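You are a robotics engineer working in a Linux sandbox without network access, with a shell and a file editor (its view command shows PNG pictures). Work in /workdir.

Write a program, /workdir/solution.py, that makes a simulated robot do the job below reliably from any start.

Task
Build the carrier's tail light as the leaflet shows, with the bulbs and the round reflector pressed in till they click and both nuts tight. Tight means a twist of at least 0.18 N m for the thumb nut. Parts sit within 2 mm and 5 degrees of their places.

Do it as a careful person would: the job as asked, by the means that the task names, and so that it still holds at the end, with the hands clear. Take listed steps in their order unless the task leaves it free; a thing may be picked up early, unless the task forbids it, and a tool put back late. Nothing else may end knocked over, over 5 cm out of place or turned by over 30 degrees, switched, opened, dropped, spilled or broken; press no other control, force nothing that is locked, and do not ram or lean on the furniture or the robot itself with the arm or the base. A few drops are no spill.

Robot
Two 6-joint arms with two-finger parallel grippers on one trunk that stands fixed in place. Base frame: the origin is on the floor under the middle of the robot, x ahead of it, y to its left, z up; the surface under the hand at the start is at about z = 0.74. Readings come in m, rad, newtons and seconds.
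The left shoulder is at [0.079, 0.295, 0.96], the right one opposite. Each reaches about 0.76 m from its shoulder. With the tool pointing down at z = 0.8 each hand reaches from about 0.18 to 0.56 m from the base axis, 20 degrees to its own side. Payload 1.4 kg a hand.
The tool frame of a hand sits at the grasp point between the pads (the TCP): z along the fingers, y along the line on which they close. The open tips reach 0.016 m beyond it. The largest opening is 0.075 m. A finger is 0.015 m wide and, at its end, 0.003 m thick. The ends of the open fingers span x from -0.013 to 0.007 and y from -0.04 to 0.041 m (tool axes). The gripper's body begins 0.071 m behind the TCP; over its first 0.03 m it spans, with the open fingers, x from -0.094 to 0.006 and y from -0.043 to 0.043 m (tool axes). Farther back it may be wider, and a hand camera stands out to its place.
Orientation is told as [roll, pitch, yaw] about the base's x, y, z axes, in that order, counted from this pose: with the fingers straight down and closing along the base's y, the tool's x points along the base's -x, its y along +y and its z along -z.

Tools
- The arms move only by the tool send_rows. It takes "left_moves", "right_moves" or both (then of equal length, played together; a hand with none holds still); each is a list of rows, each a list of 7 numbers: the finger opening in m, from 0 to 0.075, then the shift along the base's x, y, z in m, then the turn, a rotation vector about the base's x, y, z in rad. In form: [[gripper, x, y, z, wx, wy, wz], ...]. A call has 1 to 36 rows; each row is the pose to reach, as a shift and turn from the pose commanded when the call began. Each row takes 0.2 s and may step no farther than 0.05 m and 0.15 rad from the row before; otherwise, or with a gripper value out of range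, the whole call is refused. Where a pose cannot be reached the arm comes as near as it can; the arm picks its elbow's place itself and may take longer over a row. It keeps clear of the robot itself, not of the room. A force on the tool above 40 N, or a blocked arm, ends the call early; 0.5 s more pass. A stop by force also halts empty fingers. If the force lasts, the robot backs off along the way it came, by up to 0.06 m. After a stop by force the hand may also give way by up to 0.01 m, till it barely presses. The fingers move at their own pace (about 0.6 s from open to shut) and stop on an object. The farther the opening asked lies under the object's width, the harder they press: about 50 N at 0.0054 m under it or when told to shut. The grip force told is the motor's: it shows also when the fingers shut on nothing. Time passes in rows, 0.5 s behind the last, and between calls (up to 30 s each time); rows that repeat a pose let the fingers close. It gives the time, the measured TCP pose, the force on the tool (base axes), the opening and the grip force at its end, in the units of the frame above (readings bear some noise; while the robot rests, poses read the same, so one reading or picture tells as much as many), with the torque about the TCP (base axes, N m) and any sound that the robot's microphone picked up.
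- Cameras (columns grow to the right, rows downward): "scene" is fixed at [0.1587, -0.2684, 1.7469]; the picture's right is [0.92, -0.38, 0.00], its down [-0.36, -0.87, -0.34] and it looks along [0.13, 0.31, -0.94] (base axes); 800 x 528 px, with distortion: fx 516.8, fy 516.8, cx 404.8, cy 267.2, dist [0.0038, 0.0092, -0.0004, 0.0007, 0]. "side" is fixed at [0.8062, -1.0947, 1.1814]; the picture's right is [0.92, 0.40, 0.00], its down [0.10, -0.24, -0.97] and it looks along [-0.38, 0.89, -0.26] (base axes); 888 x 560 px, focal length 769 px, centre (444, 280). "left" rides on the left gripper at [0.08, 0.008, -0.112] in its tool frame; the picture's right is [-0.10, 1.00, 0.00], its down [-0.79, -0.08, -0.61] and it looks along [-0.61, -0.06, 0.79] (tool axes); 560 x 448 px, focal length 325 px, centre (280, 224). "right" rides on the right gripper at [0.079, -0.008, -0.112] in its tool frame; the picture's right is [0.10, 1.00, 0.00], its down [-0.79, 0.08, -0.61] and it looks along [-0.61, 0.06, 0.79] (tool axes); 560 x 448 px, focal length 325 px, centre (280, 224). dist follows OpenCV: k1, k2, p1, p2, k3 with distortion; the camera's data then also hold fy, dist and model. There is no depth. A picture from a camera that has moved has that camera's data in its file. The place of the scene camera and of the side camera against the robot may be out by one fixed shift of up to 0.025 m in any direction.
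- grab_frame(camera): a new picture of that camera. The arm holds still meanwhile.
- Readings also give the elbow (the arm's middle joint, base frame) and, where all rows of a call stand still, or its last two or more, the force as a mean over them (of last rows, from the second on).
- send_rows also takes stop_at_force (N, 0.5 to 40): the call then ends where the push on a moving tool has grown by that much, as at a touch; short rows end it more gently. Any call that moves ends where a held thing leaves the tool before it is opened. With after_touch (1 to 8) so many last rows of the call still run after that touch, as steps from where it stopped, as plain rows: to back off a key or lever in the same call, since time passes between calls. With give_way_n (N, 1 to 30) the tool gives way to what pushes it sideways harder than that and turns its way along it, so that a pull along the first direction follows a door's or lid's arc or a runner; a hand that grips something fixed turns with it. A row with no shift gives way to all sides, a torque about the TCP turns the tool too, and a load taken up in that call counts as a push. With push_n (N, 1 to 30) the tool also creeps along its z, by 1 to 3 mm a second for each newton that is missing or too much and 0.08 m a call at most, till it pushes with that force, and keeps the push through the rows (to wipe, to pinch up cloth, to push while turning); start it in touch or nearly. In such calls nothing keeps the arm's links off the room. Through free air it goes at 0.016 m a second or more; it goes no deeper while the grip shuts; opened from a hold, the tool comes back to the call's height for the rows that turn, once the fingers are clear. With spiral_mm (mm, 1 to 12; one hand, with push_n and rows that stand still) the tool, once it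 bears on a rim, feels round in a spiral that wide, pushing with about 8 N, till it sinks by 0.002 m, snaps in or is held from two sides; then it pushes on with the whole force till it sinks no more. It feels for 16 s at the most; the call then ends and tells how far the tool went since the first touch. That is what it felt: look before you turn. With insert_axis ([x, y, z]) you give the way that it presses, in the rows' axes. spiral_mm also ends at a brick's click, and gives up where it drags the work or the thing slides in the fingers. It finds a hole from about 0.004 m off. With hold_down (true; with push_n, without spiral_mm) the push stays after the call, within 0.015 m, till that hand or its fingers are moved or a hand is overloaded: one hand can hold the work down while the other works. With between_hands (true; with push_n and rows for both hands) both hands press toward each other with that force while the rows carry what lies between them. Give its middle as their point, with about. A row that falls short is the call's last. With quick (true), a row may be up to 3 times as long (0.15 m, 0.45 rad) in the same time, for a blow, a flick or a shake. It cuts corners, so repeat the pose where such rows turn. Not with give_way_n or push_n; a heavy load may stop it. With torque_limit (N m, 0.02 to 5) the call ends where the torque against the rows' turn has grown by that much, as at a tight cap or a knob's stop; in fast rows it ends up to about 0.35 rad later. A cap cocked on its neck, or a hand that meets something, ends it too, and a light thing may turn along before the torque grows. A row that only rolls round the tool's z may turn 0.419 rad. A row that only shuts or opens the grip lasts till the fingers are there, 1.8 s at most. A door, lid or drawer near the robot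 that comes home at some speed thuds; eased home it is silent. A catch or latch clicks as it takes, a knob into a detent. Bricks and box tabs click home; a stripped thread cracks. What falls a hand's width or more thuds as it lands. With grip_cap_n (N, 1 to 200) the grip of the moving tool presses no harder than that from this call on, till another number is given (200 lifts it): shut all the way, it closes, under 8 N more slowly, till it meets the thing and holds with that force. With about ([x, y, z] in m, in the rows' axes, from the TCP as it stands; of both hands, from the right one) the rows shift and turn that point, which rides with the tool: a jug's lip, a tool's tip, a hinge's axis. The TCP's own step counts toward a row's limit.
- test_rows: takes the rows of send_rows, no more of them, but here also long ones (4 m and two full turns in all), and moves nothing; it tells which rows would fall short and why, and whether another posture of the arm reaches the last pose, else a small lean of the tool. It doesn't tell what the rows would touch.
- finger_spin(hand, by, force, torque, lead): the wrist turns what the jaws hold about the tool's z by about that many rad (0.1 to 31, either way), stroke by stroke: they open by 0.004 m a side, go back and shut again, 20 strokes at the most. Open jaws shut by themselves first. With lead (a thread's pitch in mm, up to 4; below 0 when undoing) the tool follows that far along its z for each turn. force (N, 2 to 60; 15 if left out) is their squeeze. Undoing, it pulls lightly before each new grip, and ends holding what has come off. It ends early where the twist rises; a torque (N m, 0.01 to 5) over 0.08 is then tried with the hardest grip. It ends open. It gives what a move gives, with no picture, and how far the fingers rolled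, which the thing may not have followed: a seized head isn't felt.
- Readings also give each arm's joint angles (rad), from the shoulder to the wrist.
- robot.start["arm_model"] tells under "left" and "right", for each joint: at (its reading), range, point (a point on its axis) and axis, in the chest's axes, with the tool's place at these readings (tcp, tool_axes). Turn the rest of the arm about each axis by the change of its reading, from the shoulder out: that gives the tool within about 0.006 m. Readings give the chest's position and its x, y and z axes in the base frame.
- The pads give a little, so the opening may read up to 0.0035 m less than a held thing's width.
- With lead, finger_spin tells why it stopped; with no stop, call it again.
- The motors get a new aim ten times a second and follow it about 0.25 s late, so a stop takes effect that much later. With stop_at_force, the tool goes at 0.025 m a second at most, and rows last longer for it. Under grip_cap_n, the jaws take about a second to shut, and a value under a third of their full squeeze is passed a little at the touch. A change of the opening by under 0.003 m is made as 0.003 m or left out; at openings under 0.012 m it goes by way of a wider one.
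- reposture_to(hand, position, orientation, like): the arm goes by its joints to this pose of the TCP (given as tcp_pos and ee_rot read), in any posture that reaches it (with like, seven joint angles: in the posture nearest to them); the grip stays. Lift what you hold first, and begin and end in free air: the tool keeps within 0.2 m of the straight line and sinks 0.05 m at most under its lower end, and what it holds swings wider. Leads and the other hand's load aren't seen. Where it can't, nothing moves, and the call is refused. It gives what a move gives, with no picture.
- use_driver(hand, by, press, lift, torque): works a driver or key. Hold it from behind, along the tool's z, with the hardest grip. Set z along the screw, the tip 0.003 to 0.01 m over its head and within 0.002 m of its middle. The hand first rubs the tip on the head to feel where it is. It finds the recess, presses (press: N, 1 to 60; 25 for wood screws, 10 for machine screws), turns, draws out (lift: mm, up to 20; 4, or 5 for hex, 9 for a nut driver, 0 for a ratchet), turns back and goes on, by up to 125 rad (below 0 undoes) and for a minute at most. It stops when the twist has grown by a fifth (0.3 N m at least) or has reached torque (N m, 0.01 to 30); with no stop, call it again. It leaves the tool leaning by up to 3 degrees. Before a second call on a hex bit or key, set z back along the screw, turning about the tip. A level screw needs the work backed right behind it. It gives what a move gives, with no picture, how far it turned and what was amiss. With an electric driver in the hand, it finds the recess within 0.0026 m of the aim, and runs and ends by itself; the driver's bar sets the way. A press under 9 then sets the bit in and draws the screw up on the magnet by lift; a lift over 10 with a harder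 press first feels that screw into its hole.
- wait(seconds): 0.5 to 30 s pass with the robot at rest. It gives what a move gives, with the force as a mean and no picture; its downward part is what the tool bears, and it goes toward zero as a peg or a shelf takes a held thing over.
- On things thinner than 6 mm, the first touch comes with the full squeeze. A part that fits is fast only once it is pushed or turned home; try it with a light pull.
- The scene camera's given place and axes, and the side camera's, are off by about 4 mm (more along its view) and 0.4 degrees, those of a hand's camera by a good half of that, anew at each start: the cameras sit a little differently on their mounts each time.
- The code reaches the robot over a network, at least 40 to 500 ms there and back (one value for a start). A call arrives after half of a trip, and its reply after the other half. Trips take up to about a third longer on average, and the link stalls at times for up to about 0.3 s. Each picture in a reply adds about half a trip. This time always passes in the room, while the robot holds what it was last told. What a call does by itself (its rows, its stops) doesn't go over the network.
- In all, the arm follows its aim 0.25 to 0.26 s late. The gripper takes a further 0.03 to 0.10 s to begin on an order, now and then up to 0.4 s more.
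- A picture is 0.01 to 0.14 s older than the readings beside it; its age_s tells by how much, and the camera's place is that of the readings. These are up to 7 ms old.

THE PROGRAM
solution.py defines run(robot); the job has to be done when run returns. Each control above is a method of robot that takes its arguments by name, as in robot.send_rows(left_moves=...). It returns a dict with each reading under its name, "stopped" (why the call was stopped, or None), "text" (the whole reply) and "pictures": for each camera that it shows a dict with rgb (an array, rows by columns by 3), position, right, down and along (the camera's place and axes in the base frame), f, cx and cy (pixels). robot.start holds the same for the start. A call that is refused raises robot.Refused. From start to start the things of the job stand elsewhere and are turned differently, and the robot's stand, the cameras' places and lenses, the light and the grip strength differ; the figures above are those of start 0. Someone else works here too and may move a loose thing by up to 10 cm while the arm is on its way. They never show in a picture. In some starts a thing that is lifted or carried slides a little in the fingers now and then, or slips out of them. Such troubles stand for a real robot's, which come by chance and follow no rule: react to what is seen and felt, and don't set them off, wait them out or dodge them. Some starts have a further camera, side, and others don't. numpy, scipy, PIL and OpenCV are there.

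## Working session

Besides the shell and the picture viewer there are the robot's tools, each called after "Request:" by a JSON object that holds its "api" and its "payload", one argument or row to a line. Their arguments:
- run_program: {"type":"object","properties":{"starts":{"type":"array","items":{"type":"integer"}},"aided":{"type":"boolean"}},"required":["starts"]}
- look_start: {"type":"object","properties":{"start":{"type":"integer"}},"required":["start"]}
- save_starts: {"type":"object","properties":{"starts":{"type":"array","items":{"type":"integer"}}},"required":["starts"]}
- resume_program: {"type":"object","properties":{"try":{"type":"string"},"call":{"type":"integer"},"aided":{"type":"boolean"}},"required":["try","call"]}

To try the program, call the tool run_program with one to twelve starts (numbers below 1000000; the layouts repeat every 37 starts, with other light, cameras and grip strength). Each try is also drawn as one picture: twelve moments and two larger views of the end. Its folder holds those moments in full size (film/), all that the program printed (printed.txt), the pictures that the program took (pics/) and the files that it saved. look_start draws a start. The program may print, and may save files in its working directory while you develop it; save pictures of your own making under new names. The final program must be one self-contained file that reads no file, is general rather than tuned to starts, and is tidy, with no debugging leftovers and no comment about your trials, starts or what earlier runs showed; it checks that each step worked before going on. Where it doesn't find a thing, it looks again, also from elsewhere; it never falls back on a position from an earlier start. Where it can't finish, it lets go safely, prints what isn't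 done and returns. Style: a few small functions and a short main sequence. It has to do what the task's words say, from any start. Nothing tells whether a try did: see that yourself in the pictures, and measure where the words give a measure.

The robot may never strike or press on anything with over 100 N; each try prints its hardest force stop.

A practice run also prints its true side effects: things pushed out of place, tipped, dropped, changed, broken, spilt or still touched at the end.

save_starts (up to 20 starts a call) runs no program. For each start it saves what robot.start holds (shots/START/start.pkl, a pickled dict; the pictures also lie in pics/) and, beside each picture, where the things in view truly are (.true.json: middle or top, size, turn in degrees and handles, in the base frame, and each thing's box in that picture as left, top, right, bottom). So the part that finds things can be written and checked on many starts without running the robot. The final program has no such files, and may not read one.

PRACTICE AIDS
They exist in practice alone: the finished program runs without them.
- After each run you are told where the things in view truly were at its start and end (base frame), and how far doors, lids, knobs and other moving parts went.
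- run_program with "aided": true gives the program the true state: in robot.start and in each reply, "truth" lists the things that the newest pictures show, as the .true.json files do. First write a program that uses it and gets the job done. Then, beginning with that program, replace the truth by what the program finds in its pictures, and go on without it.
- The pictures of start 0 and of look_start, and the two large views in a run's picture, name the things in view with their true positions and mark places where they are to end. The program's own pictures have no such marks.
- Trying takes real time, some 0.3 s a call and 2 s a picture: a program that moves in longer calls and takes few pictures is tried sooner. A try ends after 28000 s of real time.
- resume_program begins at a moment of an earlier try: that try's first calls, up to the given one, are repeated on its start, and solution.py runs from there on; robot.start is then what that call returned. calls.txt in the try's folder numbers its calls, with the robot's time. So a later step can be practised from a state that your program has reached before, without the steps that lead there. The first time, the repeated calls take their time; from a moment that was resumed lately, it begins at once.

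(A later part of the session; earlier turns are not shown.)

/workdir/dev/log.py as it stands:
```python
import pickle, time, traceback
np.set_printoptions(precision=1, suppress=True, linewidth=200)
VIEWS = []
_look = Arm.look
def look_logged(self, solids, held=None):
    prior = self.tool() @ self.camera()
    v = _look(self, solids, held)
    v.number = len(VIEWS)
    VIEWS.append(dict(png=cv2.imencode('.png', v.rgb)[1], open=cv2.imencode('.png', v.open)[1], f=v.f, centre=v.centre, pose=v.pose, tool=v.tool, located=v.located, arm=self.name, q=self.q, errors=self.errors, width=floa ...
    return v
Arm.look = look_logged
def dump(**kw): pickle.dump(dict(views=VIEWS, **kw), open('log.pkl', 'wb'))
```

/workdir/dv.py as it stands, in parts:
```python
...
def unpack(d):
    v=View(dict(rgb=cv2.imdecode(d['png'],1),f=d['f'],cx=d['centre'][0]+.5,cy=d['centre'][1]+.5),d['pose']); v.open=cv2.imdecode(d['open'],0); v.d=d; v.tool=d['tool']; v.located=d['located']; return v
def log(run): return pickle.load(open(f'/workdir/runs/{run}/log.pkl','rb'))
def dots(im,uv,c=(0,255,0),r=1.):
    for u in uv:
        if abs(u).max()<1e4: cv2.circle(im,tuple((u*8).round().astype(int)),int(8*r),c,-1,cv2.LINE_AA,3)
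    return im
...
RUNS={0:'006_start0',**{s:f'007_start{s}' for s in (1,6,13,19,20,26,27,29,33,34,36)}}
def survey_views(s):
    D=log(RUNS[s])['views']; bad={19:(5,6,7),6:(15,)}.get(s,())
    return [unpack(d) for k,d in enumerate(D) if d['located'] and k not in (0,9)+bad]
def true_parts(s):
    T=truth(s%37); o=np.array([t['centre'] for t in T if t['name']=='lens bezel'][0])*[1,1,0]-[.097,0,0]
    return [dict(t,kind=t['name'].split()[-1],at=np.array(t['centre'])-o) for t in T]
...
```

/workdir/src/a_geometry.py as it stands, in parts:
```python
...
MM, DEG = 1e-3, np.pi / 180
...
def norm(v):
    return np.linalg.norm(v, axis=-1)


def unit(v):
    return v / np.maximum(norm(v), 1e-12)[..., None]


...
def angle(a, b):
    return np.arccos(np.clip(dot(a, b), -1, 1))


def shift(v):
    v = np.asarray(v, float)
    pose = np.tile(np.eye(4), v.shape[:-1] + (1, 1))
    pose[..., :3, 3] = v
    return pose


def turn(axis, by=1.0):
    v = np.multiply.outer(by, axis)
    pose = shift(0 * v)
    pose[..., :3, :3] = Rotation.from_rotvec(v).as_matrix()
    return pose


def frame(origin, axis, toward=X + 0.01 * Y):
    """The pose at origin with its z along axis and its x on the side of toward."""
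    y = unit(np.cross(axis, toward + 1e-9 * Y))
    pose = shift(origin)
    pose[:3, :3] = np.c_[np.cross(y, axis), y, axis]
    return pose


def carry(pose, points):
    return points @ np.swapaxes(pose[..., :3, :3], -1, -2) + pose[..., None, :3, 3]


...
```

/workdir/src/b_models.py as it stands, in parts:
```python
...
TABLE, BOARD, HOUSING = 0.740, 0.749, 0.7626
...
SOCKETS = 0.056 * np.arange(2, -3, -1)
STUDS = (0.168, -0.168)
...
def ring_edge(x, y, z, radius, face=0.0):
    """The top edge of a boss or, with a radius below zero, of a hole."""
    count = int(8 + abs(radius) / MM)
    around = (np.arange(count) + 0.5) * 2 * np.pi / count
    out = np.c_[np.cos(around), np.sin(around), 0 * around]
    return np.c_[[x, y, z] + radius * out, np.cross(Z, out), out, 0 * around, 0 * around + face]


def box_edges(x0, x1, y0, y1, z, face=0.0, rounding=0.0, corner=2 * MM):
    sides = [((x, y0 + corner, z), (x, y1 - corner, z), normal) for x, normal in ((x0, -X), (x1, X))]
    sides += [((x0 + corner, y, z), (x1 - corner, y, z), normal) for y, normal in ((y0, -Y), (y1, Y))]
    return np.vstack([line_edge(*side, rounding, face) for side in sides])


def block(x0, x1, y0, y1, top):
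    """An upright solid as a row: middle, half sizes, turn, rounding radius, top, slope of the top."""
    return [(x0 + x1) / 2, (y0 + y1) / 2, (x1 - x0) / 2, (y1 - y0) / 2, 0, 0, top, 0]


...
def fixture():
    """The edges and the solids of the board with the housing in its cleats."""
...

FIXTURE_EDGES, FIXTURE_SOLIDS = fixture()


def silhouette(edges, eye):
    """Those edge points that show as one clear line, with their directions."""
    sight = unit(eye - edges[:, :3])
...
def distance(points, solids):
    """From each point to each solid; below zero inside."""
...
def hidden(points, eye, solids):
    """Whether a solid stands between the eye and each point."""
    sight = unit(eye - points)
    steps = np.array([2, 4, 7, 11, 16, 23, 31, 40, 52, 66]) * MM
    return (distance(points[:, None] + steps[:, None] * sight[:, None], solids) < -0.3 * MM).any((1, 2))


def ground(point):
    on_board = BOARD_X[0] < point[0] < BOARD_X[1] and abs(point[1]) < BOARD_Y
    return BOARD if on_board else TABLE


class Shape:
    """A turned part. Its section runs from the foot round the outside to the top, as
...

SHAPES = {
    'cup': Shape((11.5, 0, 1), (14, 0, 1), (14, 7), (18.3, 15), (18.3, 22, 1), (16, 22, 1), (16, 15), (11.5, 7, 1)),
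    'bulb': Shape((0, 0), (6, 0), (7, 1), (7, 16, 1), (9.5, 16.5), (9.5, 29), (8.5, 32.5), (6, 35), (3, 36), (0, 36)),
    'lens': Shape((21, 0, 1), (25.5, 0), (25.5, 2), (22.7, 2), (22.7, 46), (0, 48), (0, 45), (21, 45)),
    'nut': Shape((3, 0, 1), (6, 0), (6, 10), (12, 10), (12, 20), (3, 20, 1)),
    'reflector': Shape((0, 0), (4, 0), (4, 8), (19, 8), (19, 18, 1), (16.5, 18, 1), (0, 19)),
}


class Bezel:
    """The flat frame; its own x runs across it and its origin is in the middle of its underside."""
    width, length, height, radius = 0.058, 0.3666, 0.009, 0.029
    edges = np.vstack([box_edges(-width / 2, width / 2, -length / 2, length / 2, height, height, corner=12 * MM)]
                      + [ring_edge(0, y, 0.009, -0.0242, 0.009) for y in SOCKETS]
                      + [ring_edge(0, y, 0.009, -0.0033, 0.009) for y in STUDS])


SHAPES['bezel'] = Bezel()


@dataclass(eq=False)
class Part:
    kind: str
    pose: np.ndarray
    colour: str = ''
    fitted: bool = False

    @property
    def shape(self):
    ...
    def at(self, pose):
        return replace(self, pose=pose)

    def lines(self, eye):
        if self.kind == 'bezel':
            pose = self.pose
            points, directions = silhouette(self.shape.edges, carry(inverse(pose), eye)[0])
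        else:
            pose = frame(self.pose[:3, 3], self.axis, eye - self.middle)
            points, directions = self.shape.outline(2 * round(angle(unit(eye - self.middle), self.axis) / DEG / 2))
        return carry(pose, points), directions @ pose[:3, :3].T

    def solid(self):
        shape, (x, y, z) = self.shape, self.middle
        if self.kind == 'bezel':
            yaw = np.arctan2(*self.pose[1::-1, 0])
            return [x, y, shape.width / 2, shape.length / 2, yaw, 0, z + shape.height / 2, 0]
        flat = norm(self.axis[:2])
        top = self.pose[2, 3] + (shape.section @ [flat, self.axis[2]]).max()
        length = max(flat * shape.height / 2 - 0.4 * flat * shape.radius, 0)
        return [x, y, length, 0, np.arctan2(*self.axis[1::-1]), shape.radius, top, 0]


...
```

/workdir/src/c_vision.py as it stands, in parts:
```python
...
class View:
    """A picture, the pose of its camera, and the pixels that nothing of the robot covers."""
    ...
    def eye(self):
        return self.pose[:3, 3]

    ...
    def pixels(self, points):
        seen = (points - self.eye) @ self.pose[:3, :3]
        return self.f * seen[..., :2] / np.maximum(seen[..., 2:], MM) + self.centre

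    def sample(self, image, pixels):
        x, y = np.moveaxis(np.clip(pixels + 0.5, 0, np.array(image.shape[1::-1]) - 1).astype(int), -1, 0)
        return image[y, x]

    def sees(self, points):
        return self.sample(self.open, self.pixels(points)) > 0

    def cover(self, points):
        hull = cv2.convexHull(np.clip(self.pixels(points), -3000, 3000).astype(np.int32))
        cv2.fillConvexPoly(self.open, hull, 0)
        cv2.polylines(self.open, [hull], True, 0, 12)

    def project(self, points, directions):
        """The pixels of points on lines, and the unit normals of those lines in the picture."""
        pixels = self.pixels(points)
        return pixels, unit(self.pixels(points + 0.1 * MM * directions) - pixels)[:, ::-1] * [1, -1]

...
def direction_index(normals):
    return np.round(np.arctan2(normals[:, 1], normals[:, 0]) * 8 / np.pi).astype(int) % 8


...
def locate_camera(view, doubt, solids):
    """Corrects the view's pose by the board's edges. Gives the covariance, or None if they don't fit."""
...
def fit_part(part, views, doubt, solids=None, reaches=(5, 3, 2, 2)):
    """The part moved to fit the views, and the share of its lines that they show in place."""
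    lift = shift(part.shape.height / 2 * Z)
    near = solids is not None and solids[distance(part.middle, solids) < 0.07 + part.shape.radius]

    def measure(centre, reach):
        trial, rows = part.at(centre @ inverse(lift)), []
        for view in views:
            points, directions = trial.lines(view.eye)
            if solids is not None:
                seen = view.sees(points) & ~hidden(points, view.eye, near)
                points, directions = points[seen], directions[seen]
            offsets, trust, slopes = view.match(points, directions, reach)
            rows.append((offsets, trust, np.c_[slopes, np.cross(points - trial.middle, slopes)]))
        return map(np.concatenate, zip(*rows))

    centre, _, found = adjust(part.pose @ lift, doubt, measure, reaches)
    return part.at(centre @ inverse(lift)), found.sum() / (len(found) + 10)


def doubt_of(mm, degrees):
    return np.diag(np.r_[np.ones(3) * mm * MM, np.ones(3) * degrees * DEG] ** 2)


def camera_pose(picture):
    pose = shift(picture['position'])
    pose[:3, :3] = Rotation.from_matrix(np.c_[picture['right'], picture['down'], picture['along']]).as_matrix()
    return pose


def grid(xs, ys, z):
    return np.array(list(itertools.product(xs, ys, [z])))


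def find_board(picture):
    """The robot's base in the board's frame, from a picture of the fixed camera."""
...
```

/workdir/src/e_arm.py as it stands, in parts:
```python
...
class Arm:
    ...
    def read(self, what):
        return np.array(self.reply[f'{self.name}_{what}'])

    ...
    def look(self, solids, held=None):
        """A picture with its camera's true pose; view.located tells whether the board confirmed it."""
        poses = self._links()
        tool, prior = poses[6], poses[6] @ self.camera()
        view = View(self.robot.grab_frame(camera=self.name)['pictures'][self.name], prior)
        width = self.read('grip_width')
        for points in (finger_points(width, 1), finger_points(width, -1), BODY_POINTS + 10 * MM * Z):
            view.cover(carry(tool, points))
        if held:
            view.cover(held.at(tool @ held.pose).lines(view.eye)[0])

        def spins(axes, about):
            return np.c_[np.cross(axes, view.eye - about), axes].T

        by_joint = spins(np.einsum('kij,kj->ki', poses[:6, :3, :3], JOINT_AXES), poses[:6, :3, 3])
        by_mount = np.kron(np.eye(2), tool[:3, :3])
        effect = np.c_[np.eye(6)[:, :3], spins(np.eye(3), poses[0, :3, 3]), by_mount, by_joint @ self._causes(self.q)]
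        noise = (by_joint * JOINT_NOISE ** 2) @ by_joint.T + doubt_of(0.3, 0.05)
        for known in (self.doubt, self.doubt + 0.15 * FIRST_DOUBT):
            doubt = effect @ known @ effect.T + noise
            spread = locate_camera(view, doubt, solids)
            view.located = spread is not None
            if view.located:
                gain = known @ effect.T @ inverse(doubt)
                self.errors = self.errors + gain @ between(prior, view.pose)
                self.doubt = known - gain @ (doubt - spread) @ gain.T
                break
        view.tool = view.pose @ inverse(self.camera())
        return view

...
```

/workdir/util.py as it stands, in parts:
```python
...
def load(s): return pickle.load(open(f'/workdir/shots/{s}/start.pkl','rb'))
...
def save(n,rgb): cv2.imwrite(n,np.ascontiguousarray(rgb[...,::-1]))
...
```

View /workdir/tmp/a.png

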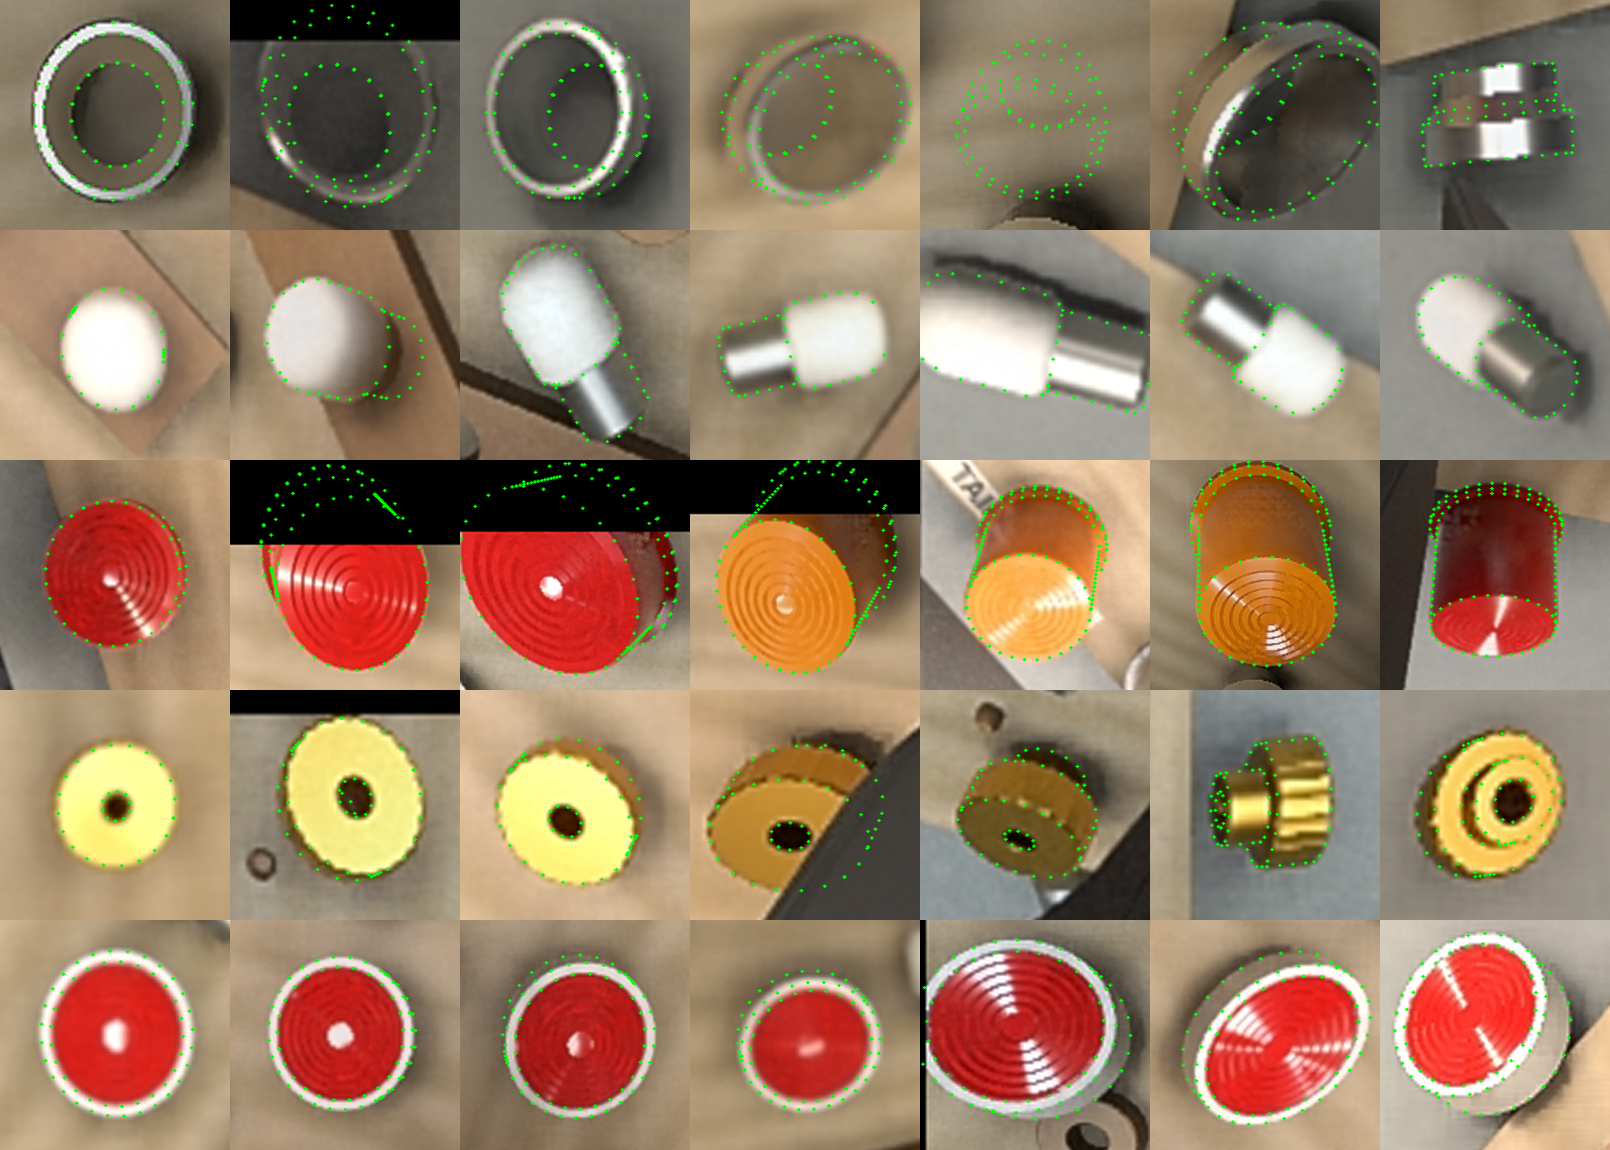

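```bash
cd /workdir && ./py - <<'E'
s=open('src/b_models.py').read()
old=s[s.index("SHAPES = {"):s.index("class Bezel")]
new='''SHAPES = {
    'cup': Shape((11.6, 0, 1), (14.3, 0, 1), (14.3, 7), (18.1, 15), (18.1, 22, 1), (16, 22, 1), (16, 15), (11.8, 7)),
    'bulb': Shape((0, 0), (6.3, 0), (7.2, 1), (7.2, 15, 1), (9.3, 16), (9.3, 29), (7.6, 33), (4, 35.2), (0, 36)),
    'lens': Shape((21, 0, 1), (26.4, 0), (26.4, 2.7, 1), (23.6, 2.7), (22.5, 46.5, 1), (0, 48), (0, 45), (21, 45)),
    'nut': Shape((3.3, 0, 1), (7, 0, 1), (7, 8, 1), (12.2, 8, 1), (12.2, 19, 1), (3, 19, 1)),
    'reflector': Shape((0, 0), (4, 0), (4, 8), (20, 8), (20, 17, 1), (17.5, 17, 1), (0, 18)),
}


'''
open('src/b_models.py','w').write(s.replace(old,new))
E
cat > tmp/q6.py <<'E'
from dv import *
ims=[]
def poly(im,v,P,c):
    uv=v.pixels(np.array(P,float)); cv2.polylines(im,[(uv.clip(-2e3,2e3)*8).astype(np.int32)],False,c,1,cv2.LINE_AA,3)
s=0
V=survey_views(0); L=log(RUNS[0]); sc=L['scene']; v=View(sc,L['base']@camera_pose(sc)); locate_camera(v,doubt_of(15,1),FIXTURE_SOLIDS)
W=[unpack(d) for d in pickle.load(open(f'runs/004_start0/log2.pkl','rb'))['views']]
sd=load(0)['pictures']['side']; u=View(sd,L['base']@camera_pose(sd)); print(locate_camera(u,doubt_of(15,1),FIXTURE_SOLIDS) is not None)
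for w in [v,u,V[3],V[4],V[11],V[12]]:
    im=w.rgb.copy()
    poly(im,w,[(.33,.375,.78),(.035,.375,.78),(.035,.6,.78)],(255,0,255)); poly(im,w,[(.035,.375,.74),(.035,.375,.78)],(255,0,255))
    poly(im,w,[(.35,-.375,.765),(.03,-.375,.765),(.03,-.6,.765)],(255,0,255)); poly(im,w,[(.03,-.375,.74),(.03,-.375,.765)],(255,0,255))
    x0=.195; poly(im,w,[(x0,.222,.74),(x0,-.203,.74),(x0+.135,-.203,1.01),(x0+.135,.222,1.01),(x0,.222,.74)],(0,255,255))
    ims.append(im)
save('tmp/a.png',sheet(ims,2))
E
./py tmp/q6.py
```

```text
False
```

View /workdir/tmp/a.png

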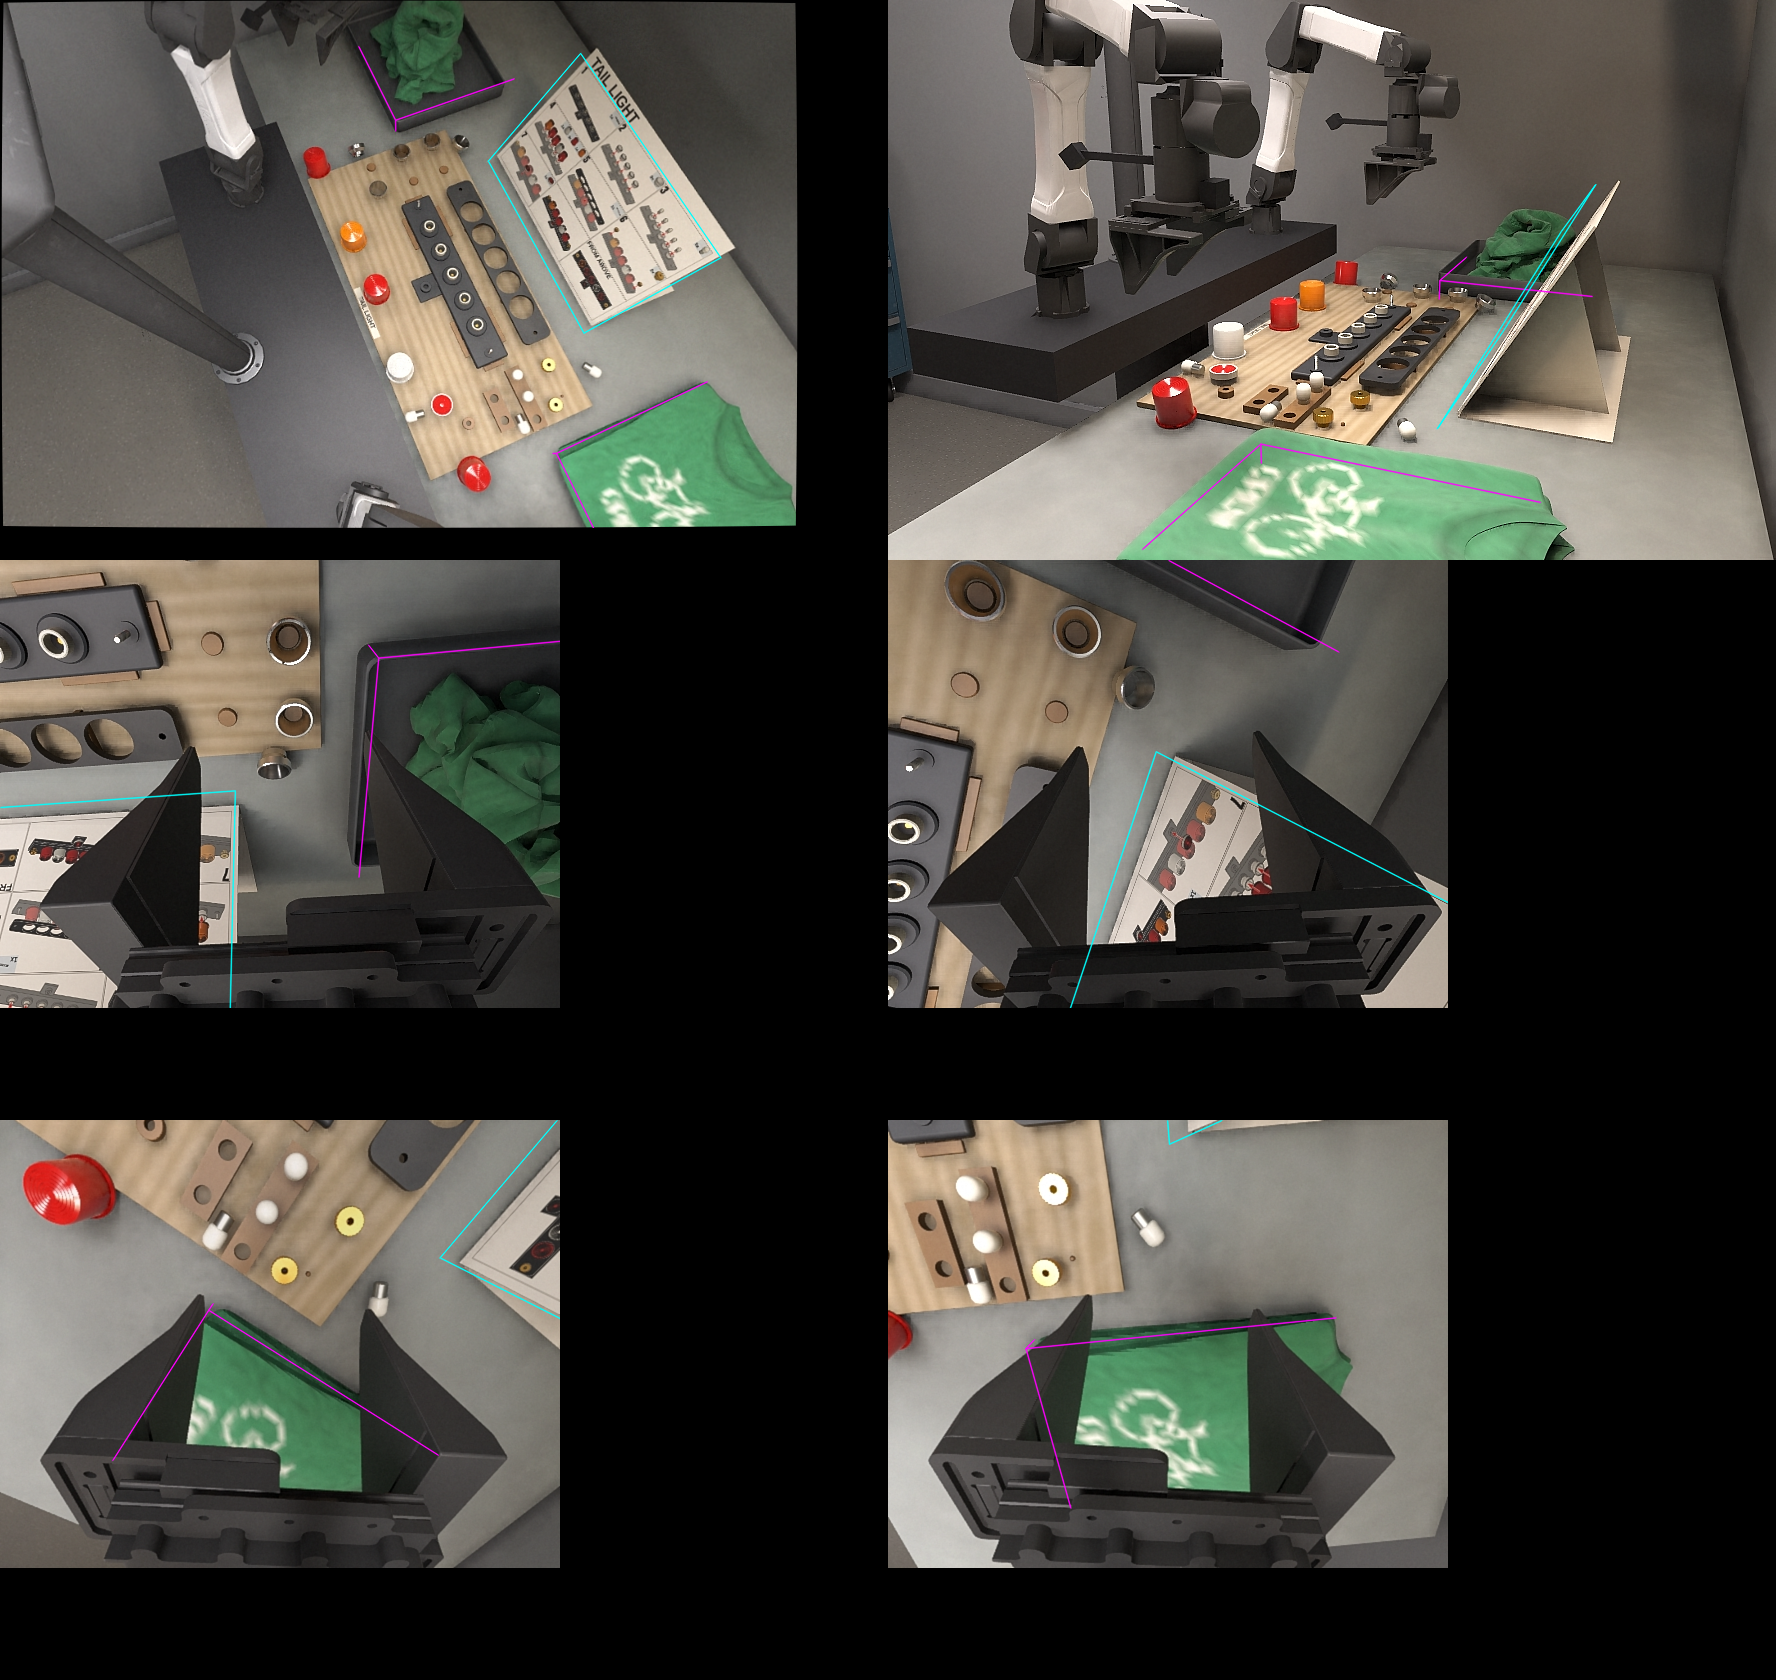

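```bash
cd /workdir && ./py - <<'E'
s=open('src/b_models.py').read()
old=s[s.index("class Bezel"):s.index("@dataclass")]
new='''class Bezel:
    """The flat frame; its own x runs across it and its origin is in the middle of its underside."""
    width, length, height, radius = 0.058, 0.3666, 0.009, 0.185
    edges = np.vstack([box_edges(-width / 2, width / 2, -length / 2, length / 2, height, height, corner=12 * MM)]
                      + [ring_edge(0, y, 0.009, -0.0242, 0.009) for y in SOCKETS]
                      + [ring_edge(0, y, 0.009, -0.0033, 0.009) for y in STUDS])


class Leaflet:
    """The leaning sheet; its origin is in the middle of its foot."""
    width, length, height, radius = 0.15, 0.42, 0.258, 0.25
    edges = carry_edges = box_edges(0, 0.298, -0.21, 0.21, 0, face=1)
    edges[:, :9] = (edges[:, :9].reshape(-1, 3) @ turn(Y, -60 * DEG)[:3, :3].T).reshape(-1, 9)


SHAPES.update(bezel=Bezel(), leaflet=Leaflet())


'''.replace("edges = carry_edges = ","edges = ")
s=s.replace(old,new)
s=s.replace("        if self.kind == 'bezel':\n            pose = self.pose","        if self.kind in ('bezel', 'leaflet'):\n            pose = self.pose")
old=s[s.index("        if self.kind == 'bezel':\n            yaw"):s.index("        flat = norm")]
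new='''        yaw = np.arctan2(*self.pose[1::-1, 0])
        if self.kind == 'bezel':
            return [x, y, shape.width / 2, shape.length / 2, yaw, 0, z + shape.height / 2, 0]
        if self.kind == 'leaflet':
            x, y, _ = carry(self.pose, shape.width / 2 * X)[0]
            return [x, y, shape.width / 2, shape.length / 2, yaw, 0, z, shape.height / shape.width]
'''
s=s.replace(old,new)
s=s.replace('''FIXTURE_EDGES, FIXTURE_SOLIDS = fixture()
''','''FIXTURE_EDGES, FIXTURE_SOLIDS = fixture()
# The table, and the space that the tray of cloths and the folded shirt take beside the board.
FURNITURE = [block(-2, 2, -2, 2, TABLE), block(0.028, 0.32, 0.367, 0.8, 0.782), block(0.06, 0.3, 0.41, 0.8, 0.88),
             block(0.025, 0.38, -0.8, -0.367, 0.772)]
''')
open('src/b_models.py','w').write(s)

s=open('src/c_vision.py').read()
old=s[s.index("    def cover(self"):s.index("    def project(")]
new='''    def blot(self, mask, points, margin):
        """Clears from the mask what lies within the points' hull, or within margin pixels of it."""
        if len(points):
            hull = cv2.convexHull(np.clip(self.pixels(points), -3000, 3000).round().astype(np.int32))
            cv2.fillConvexPoly(mask, hull, 0)
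            cv2.polylines(mask, [hull], True, 0, 2 * margin + 1)

'''
s=s.replace(old,new)
open('src/c_vision.py','w').write(s)
s=open('src/e_arm.py').read()
s=s.replace("view.cover(carry(tool, points))","view.blot(view.open, carry(tool, points), 5)")
s=s.replace("""        if held:
            view.cover(held.at(tool @ held.pose).lines(view.eye)[0])
""","""        past_hand = view.open.copy()
        if held:
            view.blot(view.open, held.at(tool @ held.pose).lines(view.eye)[0], 5)
""")
s=s.replace("        view.tool = view.pose","        view.open, view.tool = past_hand, view.pose")
open('src/e_arm.py','w').write(s)
E
cat > src/d_finding.py <<'E'
from c_vision import *


# ------------------------------------------------------------------ finding the loose parts

# The tilts (degrees) at which each kind of part can rest, on the flat or across the board's edge.
RESTS = {'cup': (0, 24, 72, 180), 'bulb': (0, 90), 'lens': (0, 14, 93, 180), 'nut': (0, 60, 90, 180),
         'reflector': (0, 25, 180)}
# Kind and colour in the order of the search: their number, and the circles (height, radius) that they show.
KIT = {('lens', 'red'): (3, [(48, 22.5)]), ('lens', 'orange'): (1, [(48, 22.5)]), ('lens', 'white'): (1, [(48, 22.5)]),
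       ('reflector', 'red'): (1, [(17, 19)]), ('nut', 'brass'): (2, [(17, 12)]),
       ('bulb', 'white'): (5, [(10, 9.7), (27, 9.7)]), ('cup', 'chrome'): (5, [(22, 17), (14, 14)])}


def ramp(value, low, high):
    return np.clip((value - low) / (high - low), 0, 1)


@lru_cache(maxsize=40)
def colour_cue(view, colour, radius):
    """For each pixel, how much it looks like part of a thing of this colour and size, from 0 to 1."""
    red, green, blue = np.moveaxis(view.smooth.astype(np.float32) + 5, -1, 0)
    redness, yellowness = 1 - green / red, 1 - blue / green
    if colour == 'red':
        return ramp(redness, 0.55, 0.65)
    if colour == 'orange':
        return ramp(yellowness, 0.5, 0.65) * ramp(redness, 0.2, 0.3) * ramp(redness, 0.7, 0.6)
    if colour == 'brass':
        return ramp(yellowness - redness, 0.12, 0.25) * ramp(redness, 0.45, 0.35) * ramp(redness, -0.12, -0.04)
    if colour == 'white':
        width = np.ones(int(3 * radius * view.f / max(view.eye[2] - BOARD, 0.12)), np.uint8)
        around = cv2.morphologyEx(np.where(view.open, blue, 260), cv2.MORPH_OPEN, np.outer(width, width))
        return ramp(blue / around, 1.1, 1.35) * ramp(yellowness, 0.22, 0.15)
    return ramp(redness, 0.55, 0.45)


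def resting(kind, place, tilt, heading):
    """The part on the ground with its middle over the place."""
    shape, axis = SHAPES[kind], np.sin(tilt) * turn(Z, heading)[:3, 0] + np.cos(tilt) * Z
    origin = place - axis * shape.height / 2
    origin[2] = ground(place) + (shape.section @ [np.sin(tilt), -np.cos(tilt)]).max()
    return Part(kind, frame(origin, axis))


def attitudes(kind):
    for tilt in np.array(RESTS[kind]) * DEG:
        count = 1 + int(20 * np.sin(tilt) + 0.5)
        yield from ((tilt, 2 * np.pi * k / count) for k in range(count))


def worth(view, points):
    """How good the view is for each of these points; zero where it doesn't show them."""
    sight = view.eye - points
    return view.sees(points) * unit(sight)[..., 2] ** 2 / (norm(sight) + 0.1) ** 2


def best_views(views, place, solids, count=4):
    around = place + 15 * MM * np.array([0 * X, X, -X, Y, -Y])
    worths = [(worth(view, around) * ~hidden(around, view.eye, solids)).mean() for view in views]
    return [views[k] for k in np.argsort(worths)[::-1][:count] if worths[k] > 0.25 * max(worths)]


def likeness(part, views, offsets=np.zeros((1, 3)), solids=None, every=1):
    """How well the part's lines lie along the views' edges, up to 1, if it is shifted by each offset."""
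    total, count = 0, 5
    for view in views:
        points, directions = (rows[::every] for rows in part.lines(view.eye))
        shown = slice(None) if solids is None else ~hidden(points, view.eye, solids)
        pixels, normals = view.project(points[shown], directions[shown])
        moved = pixels[:, None] + view.pixels(part.middle + offsets) - view.pixels(part.middle)
        x, y = np.moveaxis(np.clip(moved + 0.5, 0, np.array(view.open.shape[::-1]) - 1).astype(int), -1, 0)
        total += view.edges[y, x, direction_index(normals)[:, None]].sum(0) / 100
        count += 0.8 * view.open[y, x].sum(0, dtype=int) + 0.2 * len(pixels)
    return total / count


def best_shifts(parts, views, offsets):
    """Each part shifted to where it fits the views best; the best first."""
    scores = np.array([likeness(part, views, offsets, every=2) for part in parts])
    return [parts[k].at(shift(offsets[scores[k].argmax()]) @ parts[k].pose) for k in np.argsort(-scores.max(1))]


def colour_share(part, views):
    """How much of the part's coloured end has that colour in the views."""
    size = part.shape
    core = carry(part.pose, np.vstack([ring_edge(0, 0, z * size.height, size.radius / 2)[:, :3] for z in (0.6, 0.85)]))
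    shares = [view.sample(colour_cue(view, part.colour, size.radius), view.pixels(core))[view.sees(core)] for view in views]
    return np.r_[0, *shares].mean()


def belief(part, views, solids):
    """How sure it is that the part lies so: above 0.3 it does."""
    return likeness(part, views, solids=solids)[0] * ramp(colour_share(part, views), -0.1, 0.4)


def identify(kind, colour, place, views, solids, span=12 * MM):
    """The belief in, and the pose of, the part of this kind that fits best near the place."""
    views, steps = best_views(views, place, solids), np.arange(-span, span + MM, 2 * MM)
    if not views:
        return 0, None
    guesses = [replace(resting(kind, place, *attitude), colour=colour) for attitude in attitudes(kind)]
    parts = [fit_part(guess, views, doubt_of(np.array([3, 3, 2]), 6), solids, (4, 3, 2))
             for guess in best_shifts(guesses, views, grid(steps, steps, 0))[:5]]
    return max(((belief(part, views, solids), part) for part in parts), key=lambda option: option[0])


def promise(kind, colour, places, views, known):
    """For each place, how much the views show a round thing there, of this size and colour and not yet known."""
    around = np.arange(16) * np.pi / 8
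    rays, ways = np.c_[np.cos(around), np.sin(around)], np.arange(16) % 8
    circles = np.array(KIT[kind, colour][1]) * MM
    rims, cores, weights = np.zeros((3, len(circles), len(places))) + np.array([0, 0, 0.5])[:, None, None]
    for view in views:
        new = view.open.copy()
        for part in known:
            view.blot(new, part.lines(view.eye)[0], 2)
        cue = cv2.blur(colour_cue(view, colour, SHAPES[kind].radius) * new, (7, 7))
        edges = cv2.GaussianBlur(view.edges.astype(np.float32) * new[..., None], (0, 0), 1.5) / 100
        for k, (height, radius) in enumerate(circles):
            seen = view.sees(places + height * Z)
            points = places[seen] + height * Z
            pixels, weight = view.pixels(points)[:, None], worth(view, points)
            spokes = rays * (radius * view.f / norm(view.eye - points))[:, None, None]
            x, y = np.moveaxis(np.clip(pixels + spokes + 0.5, 0, np.array(new.shape[::-1]) - 1).astype(int), -1, 0)
            rims[k, seen] += weight * edges[y, x, ways].mean(1)
            cores[k, seen] += weight * view.sample(cue, pixels + spokes[:, ::4] / 2).mean(1)
            weights[k, seen] += weight
    return (np.maximum(rims, 0) * cores / weights ** 2).max(0)


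def search(kind, colour, places, views, known, tries):
    """The parts of one kind and colour that may lie at the places, with the belief in each; the surest first."""
    solids = np.array([*FIXTURE_SOLIDS, *(part.solid() for part in known)])
    hope, options, found = promise(kind, colour, places, views, known), [], []
    while len(options) < tries and hope.max() > 0.02:
        place = places[hope.argmax()]
        hope[norm(places - place) < 0.6 * SHAPES[kind].radius + 0.012] = 0
        options.append(identify(kind, colour, place + 0.015 * Z, views, solids))
    for score, part in sorted(options, key=lambda option: -option[0]):
        others = np.array([other.solid() for other in known + [part for _, part in found]])
        if score > 0.15 and distance(part.middle, others).min() > 4 * MM:
            found.append((score, part))
    return found


def find_flat(kind, views, xs, ys, z, turns):
    """The leaflet or the bezel, standing at one of these places and turns, fitted to the views."""
    options = []
    for spin in turn(Z, turns * DEG):
        places, score = grid(xs, ys, z), 0
        for view in views:
            points, directions = (rows[::4] for rows in Part(kind, shift(places.mean(0)) @ spin).lines(view.eye))
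            ways = direction_index(view.project(points, directions)[1])
            score += sum(view.sample(view.edges[..., k], view.pixels(places + point - places.mean(0))).astype(int)
                         for k, point in zip(ways, points))
        options.append((score.max(), shift(places[score.argmax()]) @ spin))
    guess = Part(kind, max(options, key=lambda option: option[0])[1])
    return fit_part(guess, views, doubt_of(np.array([5, 5, 1]), np.array([0.3, 0.3, 2])), FIXTURE_SOLIDS)
E
sed -i 's/    return part.at(centre @ inverse(lift)), found.sum() \/ (len(found) + 10)/    return part.at(adjust(part.pose @ lift, doubt, measure, reaches)[0] @ inverse(lift))/; /    centre, _, found = adjust(part.pose @ lift/d; s/"""The part moved to fit the views, and the share of its lines that they show in place."""/"""The part moved to fit the views."""/' src/c_vision.py
cat > tmp/q7.py <<'E'
from dv import *
ims=[]
for s in range(37):
    sc=load(s)['pictures']['scene']; t=time.time(); base=find_board(sc); v=View(sc,base@camera_pose(sc)); ok=locate_camera(v,doubt_of(5,.5),FIXTURE_SOLIDS) is not None
    lf=find_flat('leaflet',[v],np.arange(.14,.34,.004),np.arange(-.16,.16,.004),TABLE,np.arange(-24,25,1.5))
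    bz=find_flat('bezel',[v],np.arange(.08,.115,.002),np.arange(-.03,.03,.002),.759,np.arange(-3,4,1.5))
    print(s,int(ok),'%.1fs'%(time.time()-t),lf.pose[:3,3]*1e3,'%.0f'%(lf.solid()[4]/DEG),'%.2f'%likeness(lf,[v])[0],bz.pose[:3,3]*1e3,'%.1f %.2f'%(bz.solid()[4]/DEG,likeness(bz,[v])[0]),end='\n' if s%2 else ' | ')
    if s%4==0: ims.append(dots(dots(v.rgb.copy(),v.pixels(lf.lines(v.eye)[0])),v.pixels(bz.lines(v.eye)[0])))
save('tmp/a.png',cv2.resize(sheet(ims[:9],3),None,fx=.6,fy=.6,interpolation=cv2.INTER_AREA))
E
cat > tmp/q4.py <<'E'
from dv import *
for s in map(int,sys.argv[1:]):
    V=survey_views(s); t=time.time(); L=log(RUNS[s]); sc=L['scene']; v=View(sc,L['base']@camera_pose(sc)); locate_camera(v,doubt_of(5,.5),FIXTURE_SOLIDS)
    lf=find_flat('leaflet',[v],np.arange(.14,.34,.004),np.arange(-.16,.16,.004),TABLE,np.arange(-24,25,1.5))
    parts=[Part('bezel', shift([0.097, 0, 0.759])),lf]
    places=grid(np.arange(-.24,.31,.003),np.arange(-.43,.43,.003),BOARD)
    places=places[distance(places+.012*Z,np.array([*FURNITURE,*FIXTURE_SOLIDS,*[p.solid() for p in parts]])).min(1)>.001]; places[:,2]=[ground(p) for p in places]
    T=true_parts(s); out=[]
    for (kind,colour),(n,_) in KIT.items():
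        F=search(kind,colour,places,V,parts,2*n+2); o=kind[:3]+':'
        for k,(sc,p) in enumerate(F[:n+1]):
            tt=min([t for t in T if t['kind']==kind] or [None],key=lambda t:t and norm(t['at']-p.middle))
            if k<n: parts.append(p)
            e=tt and (norm(tt['at']-p.middle)*1e3,angle(p.axis,Z)/DEG-tt['tilt'])
            o+=' |'[k==n]+'%d'%(sc*100)+(('(%.0f,%.0f)'%e if e[0]>2.5 or abs(e[1])>6 else '') if tt else '[%d]'%(angle(p.axis,Z)/DEG))
        out.append(o)
    print(s,round(time.time()-t,1),' '.join(out))
    pickle.dump([(p.kind,p.pose,p.colour) for p in parts],open(f'tmp/parts{s}.pkl','wb'))
E
./py tmp/q7.py > tmp/o1 2>&1 & ./py tmp/q4.py 0 1 6 13 19 20 26 27 29 33 34 36 > tmp/o2 2>&1; wait; cat tmp/o1 tmp/o2
```

```text
0 1 2.4s [213.7  14.5 747. ] -0 0.86 [ 96.8   0.4 759. ] 0.0 0.79 | 1 1 2.6s [199.4 -91.6 746.8] 2 0.85 [ 96.5  -0.  759.5] 0.1 0.37
2 1 2.3s [204.5  -1.  742.5] 6 0.79 [ 97.4   0.1 759.5] -0.0 0.70 | 3 1 2.4s [211.5 -99.5 746.1] -3 0.85 [ 97.4   0.3 759.2] 0.1 0.65
4 1 2.5s [214.4   4.4 740.4] -2 0.79 [ 96.5   0.2 759.1] 0.0 0.56 | 5 0 2.4s [225.1   8.4 744.3] 1 0.62 [102.5   3.1 759.3] 0.2 0.42
6 1 2.6s [196.9  50.9 745.4] 1 0.83 [ 97.1   0.  759.4] 0.1 0.61 | 7 1 2.6s [211.1   4.3 746. ] -3 0.87 [ 96.9   0.1 759.4] 0.1 0.66
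8 1 2.5s [200.6 -12.8 747.6] 3 0.83 [ 97.4   0.1 759.7] 0.0 0.71 | 9 1 2.3s [221.8  40.1 746.5] 2 0.86 [ 97.4   0.  759.7] -0.0 0.69
10 1 2.3s [192.3  30.6 747.5] 1 0.89 [ 96.5   0.1 759.1] -0.0 0.40 | 11 1 2.4s [175.3  20.4 746.6] 4 0.90 [ 96.4  -0.  759. ] -0.0 0.73
12 1 2.5s [221.8   3.1 745.6] -0 0.90 [ 97.    0.1 758.6] 0.1 0.71 | 13 1 2.2s [196.5  -2.2 745.7] 8 0.88 [ 96.7   0.4 759.1] 0.0 0.77
14 0 2.2s [170.2   4.3 750.3] 5 0.87 [ 96.9   4.6 759.8] 0.5 0.53 | 15 1 2.2s [220.5 -19.3 745.4] 10 0.87 [ 97.1   0.2 759.8] 0.0 0.66
16 1 2.2s [221.6 -14.  748.9] 4 0.90 [ 96.9   0.3 759.2] -0.1 0.76 | 17 0 2.4s [211.9   3.5 743.5] -1 0.79 [ 96.9   1.4 760. ] -0.3 0.61
18 0 2.3s [225.7 -29.2 743.9] -12 0.80 [101.7  -3.5 759.9] 0.0 0.54 | 19 1 2.2s [199.4   6.8 748.6] 5 0.88 [ 96.9   0.5 759. ] -0.0 0.77
20 1 2.2s [198.8 -39.2 744.4] -0 0.83 [ 97.4   0.2 759.2] -0.0 0.71 | 21 1 2.3s [224.7 -34.4 746.8] 10 0.84 [ 96.5   0.1 759.4] -0.0 0.48
22 1 2.2s [214.3   3.9 743.1] 9 0.79 [ 97.    0.5 759.1] 0.0 0.77 | 23 1 2.2s [215.4  13.8 746.4] 10 0.89 [ 97.4   0.1 759.1] 0.1 0.75
24 1 2.2s [200.6  31.2 745.7] -9 0.80 [ 97.    0.5 759.4] -0.0 0.68 | 25 1 2.1s [185.1 -17.8 742.6] -2 0.77 [ 97.4   0.1 759.8] 0.0 0.71
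26 1 2.1s [229.2  32.7 744.9] -14 0.74 [ 96.9   0.1 759.6] -0.0 0.74 | 27 1 2.1s [211.9  46.2 746.1] -13 0.54 [ 96.    0.4 758.8] 0.1 0.66
28 1 2.1s [203.1  42.8 742.4] 3 0.75 [ 96.6   0.1 759.5] 0.0 0.73 | 29 1 2.1s [181.3  19.7 745.6] 1 0.83 [ 97.6  -0.1 759.4] -0.0 0.72
30 1 2.2s [183.6   6.7 748.6] 4 0.88 [ 96.7   0.3 759.7] -0.0 0.77 | 31 1 2.2s [217.9   7.2 747.1] -5 0.84 [ 97.1  -0.  759.1] -0.0 0.72
32 1 2.2s [161.2  37.9 746.6] 2 0.79 [ 97.2   0.4 759.6] -0.0 0.71 | 33 0 2.2s [ 214.  -102.2  744.5] 6 0.79 [ 99.6   3.9 760.3] 0.0 0.71
34 0 2.2s [199.8  -5.2 748.7] -2 0.84 [ 97.   -3.  759.6] -0.4 0.62 | 35 1 2.3s [203.1  -0.1 745.2] 1 0.81 [ 97.2   0.  759.2] -0.1 0.62
36 1 2.2s [189.7  17.2 747.6] -0 0.88 [ 96.7   0.  759.5] -0.0 0.74 | 0 9.0 len: 78 73 73|37(104,1) len: 73 len: 64|38(82,1) ref: 84[11] nut: 71[4] 71[0] bul: 62 59 53 44(2,-6) 44(238,-4)|43(2,12) cup: 70 65 62 48 34(10,-67)|28(507,176)
1 8.1 len: 75 70 68|26(83,16) len: 74 len: 67|39(93,12) ref: 70[0] nut: 73[3] 69[3] bul: 64 52 50(2,26) 47(7,-87) 44|36(205,13) cup: 75 69 61 55 28(546,71)|28(2,-55)
6 8.3 len: 77 77 76|23(99,12) len: 72 len: 68|36(91,12) ref: 77[24] nut: 73[1] 69[2] bul: 63 61(7,-86) 54(7,-85) 51 49|33(41,-7) cup: 71 70 70 62 46|36(120,76)
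13 8.0 len: 76 76 72|35(93,0) len: 68 len: 62|34(87,7) ref: 86[10] nut: 80[0] 38[55] bul: 54 53 52(2,30) 52 46|37(71,-3) cup: 68 66(2,13) 66 41(3,1) 28(405,79)|27(315,22)
19 6.9 len: 74 70 69|42(187,2) len: 68 len: 70|39(127,15) ref: 86[11] nut: 75[1] 48[60] bul: 76 62(8,-85) 55(4,17) 53 40(1,-8)|36(72,-3) cup: 71 69(3,15) 69 39(13,21) 34(514,179)|26(479,178)
20 7.7 len: 74 73 71|30(207,5) len: 72 len: 68|41(180,2) ref: 82[0] nut: 74[5] 68[1] bul: 55 54(3,22) 50(2,22) 48(1,-6) 46(403,-88)|43(421,-87) cup: 71 69 67 65 32(452,74)|28(470,173)
26 7.1 len: 73 72 64(3,-5)|38(119,1) len: 65 len: 67|40(123,16) ref: 86[16] nut: 74[5] 71[0] bul: 61 59(3,17) 56(9,-82) 56(502,5) 49|48(5,20) cup: 71 65(3,18) 63 54 31(483,25)|26(379,168)
27 7.6 len: 77 73 69|29(108,14) len: 71 len: 69|29(244,4) ref: 76[1] nut: 72[1] 62[4] bul: 62 55 49 49 44|34(310,-0) cup: 66 66 66 44 44|24(31,175)
29 6.9 len: 76 74 71|37(119,10) len: 70 len: 63|34(108,9) ref: 80[23] nut: 75[5] 75[1] bul: 65(7,-84) 60(8,-79) 59(9,-81) 55(3,29) 53|33(57,-85) cup: 74 65 58 55 32(4,-45)|31(54,74)
33 7.5 len: 79 76 74|18(254,2) len: 74 len: 67|22(47,1) ref: 75[24] nut: 73[4] 68[179] bul: 64 62 54 52 51|38(507,8) cup: 74 73 71(2,11) 62 45|34(76,66)
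34 7.1 len: 79 74 72|27(82,14) len: 69 len: 69|35(131,17) ref: 81[1] nut: 71[6] 71[1] bul: 66(11,-78) 54 53(3,23) 53 49|37(101,-0) cup: 68 66 61 49(3,-0) 36(74,70)|32(344,78)
36 7.6 len: 75 75 72|25(92,3) len: 75 len: 73|35(258,93) ref: 79[24] nut: 76[5] 42[90] bul: 58 56(9,-88) 55 49 44|41(224,12) cup: 76 67 65 55 46|40(40,72)
```

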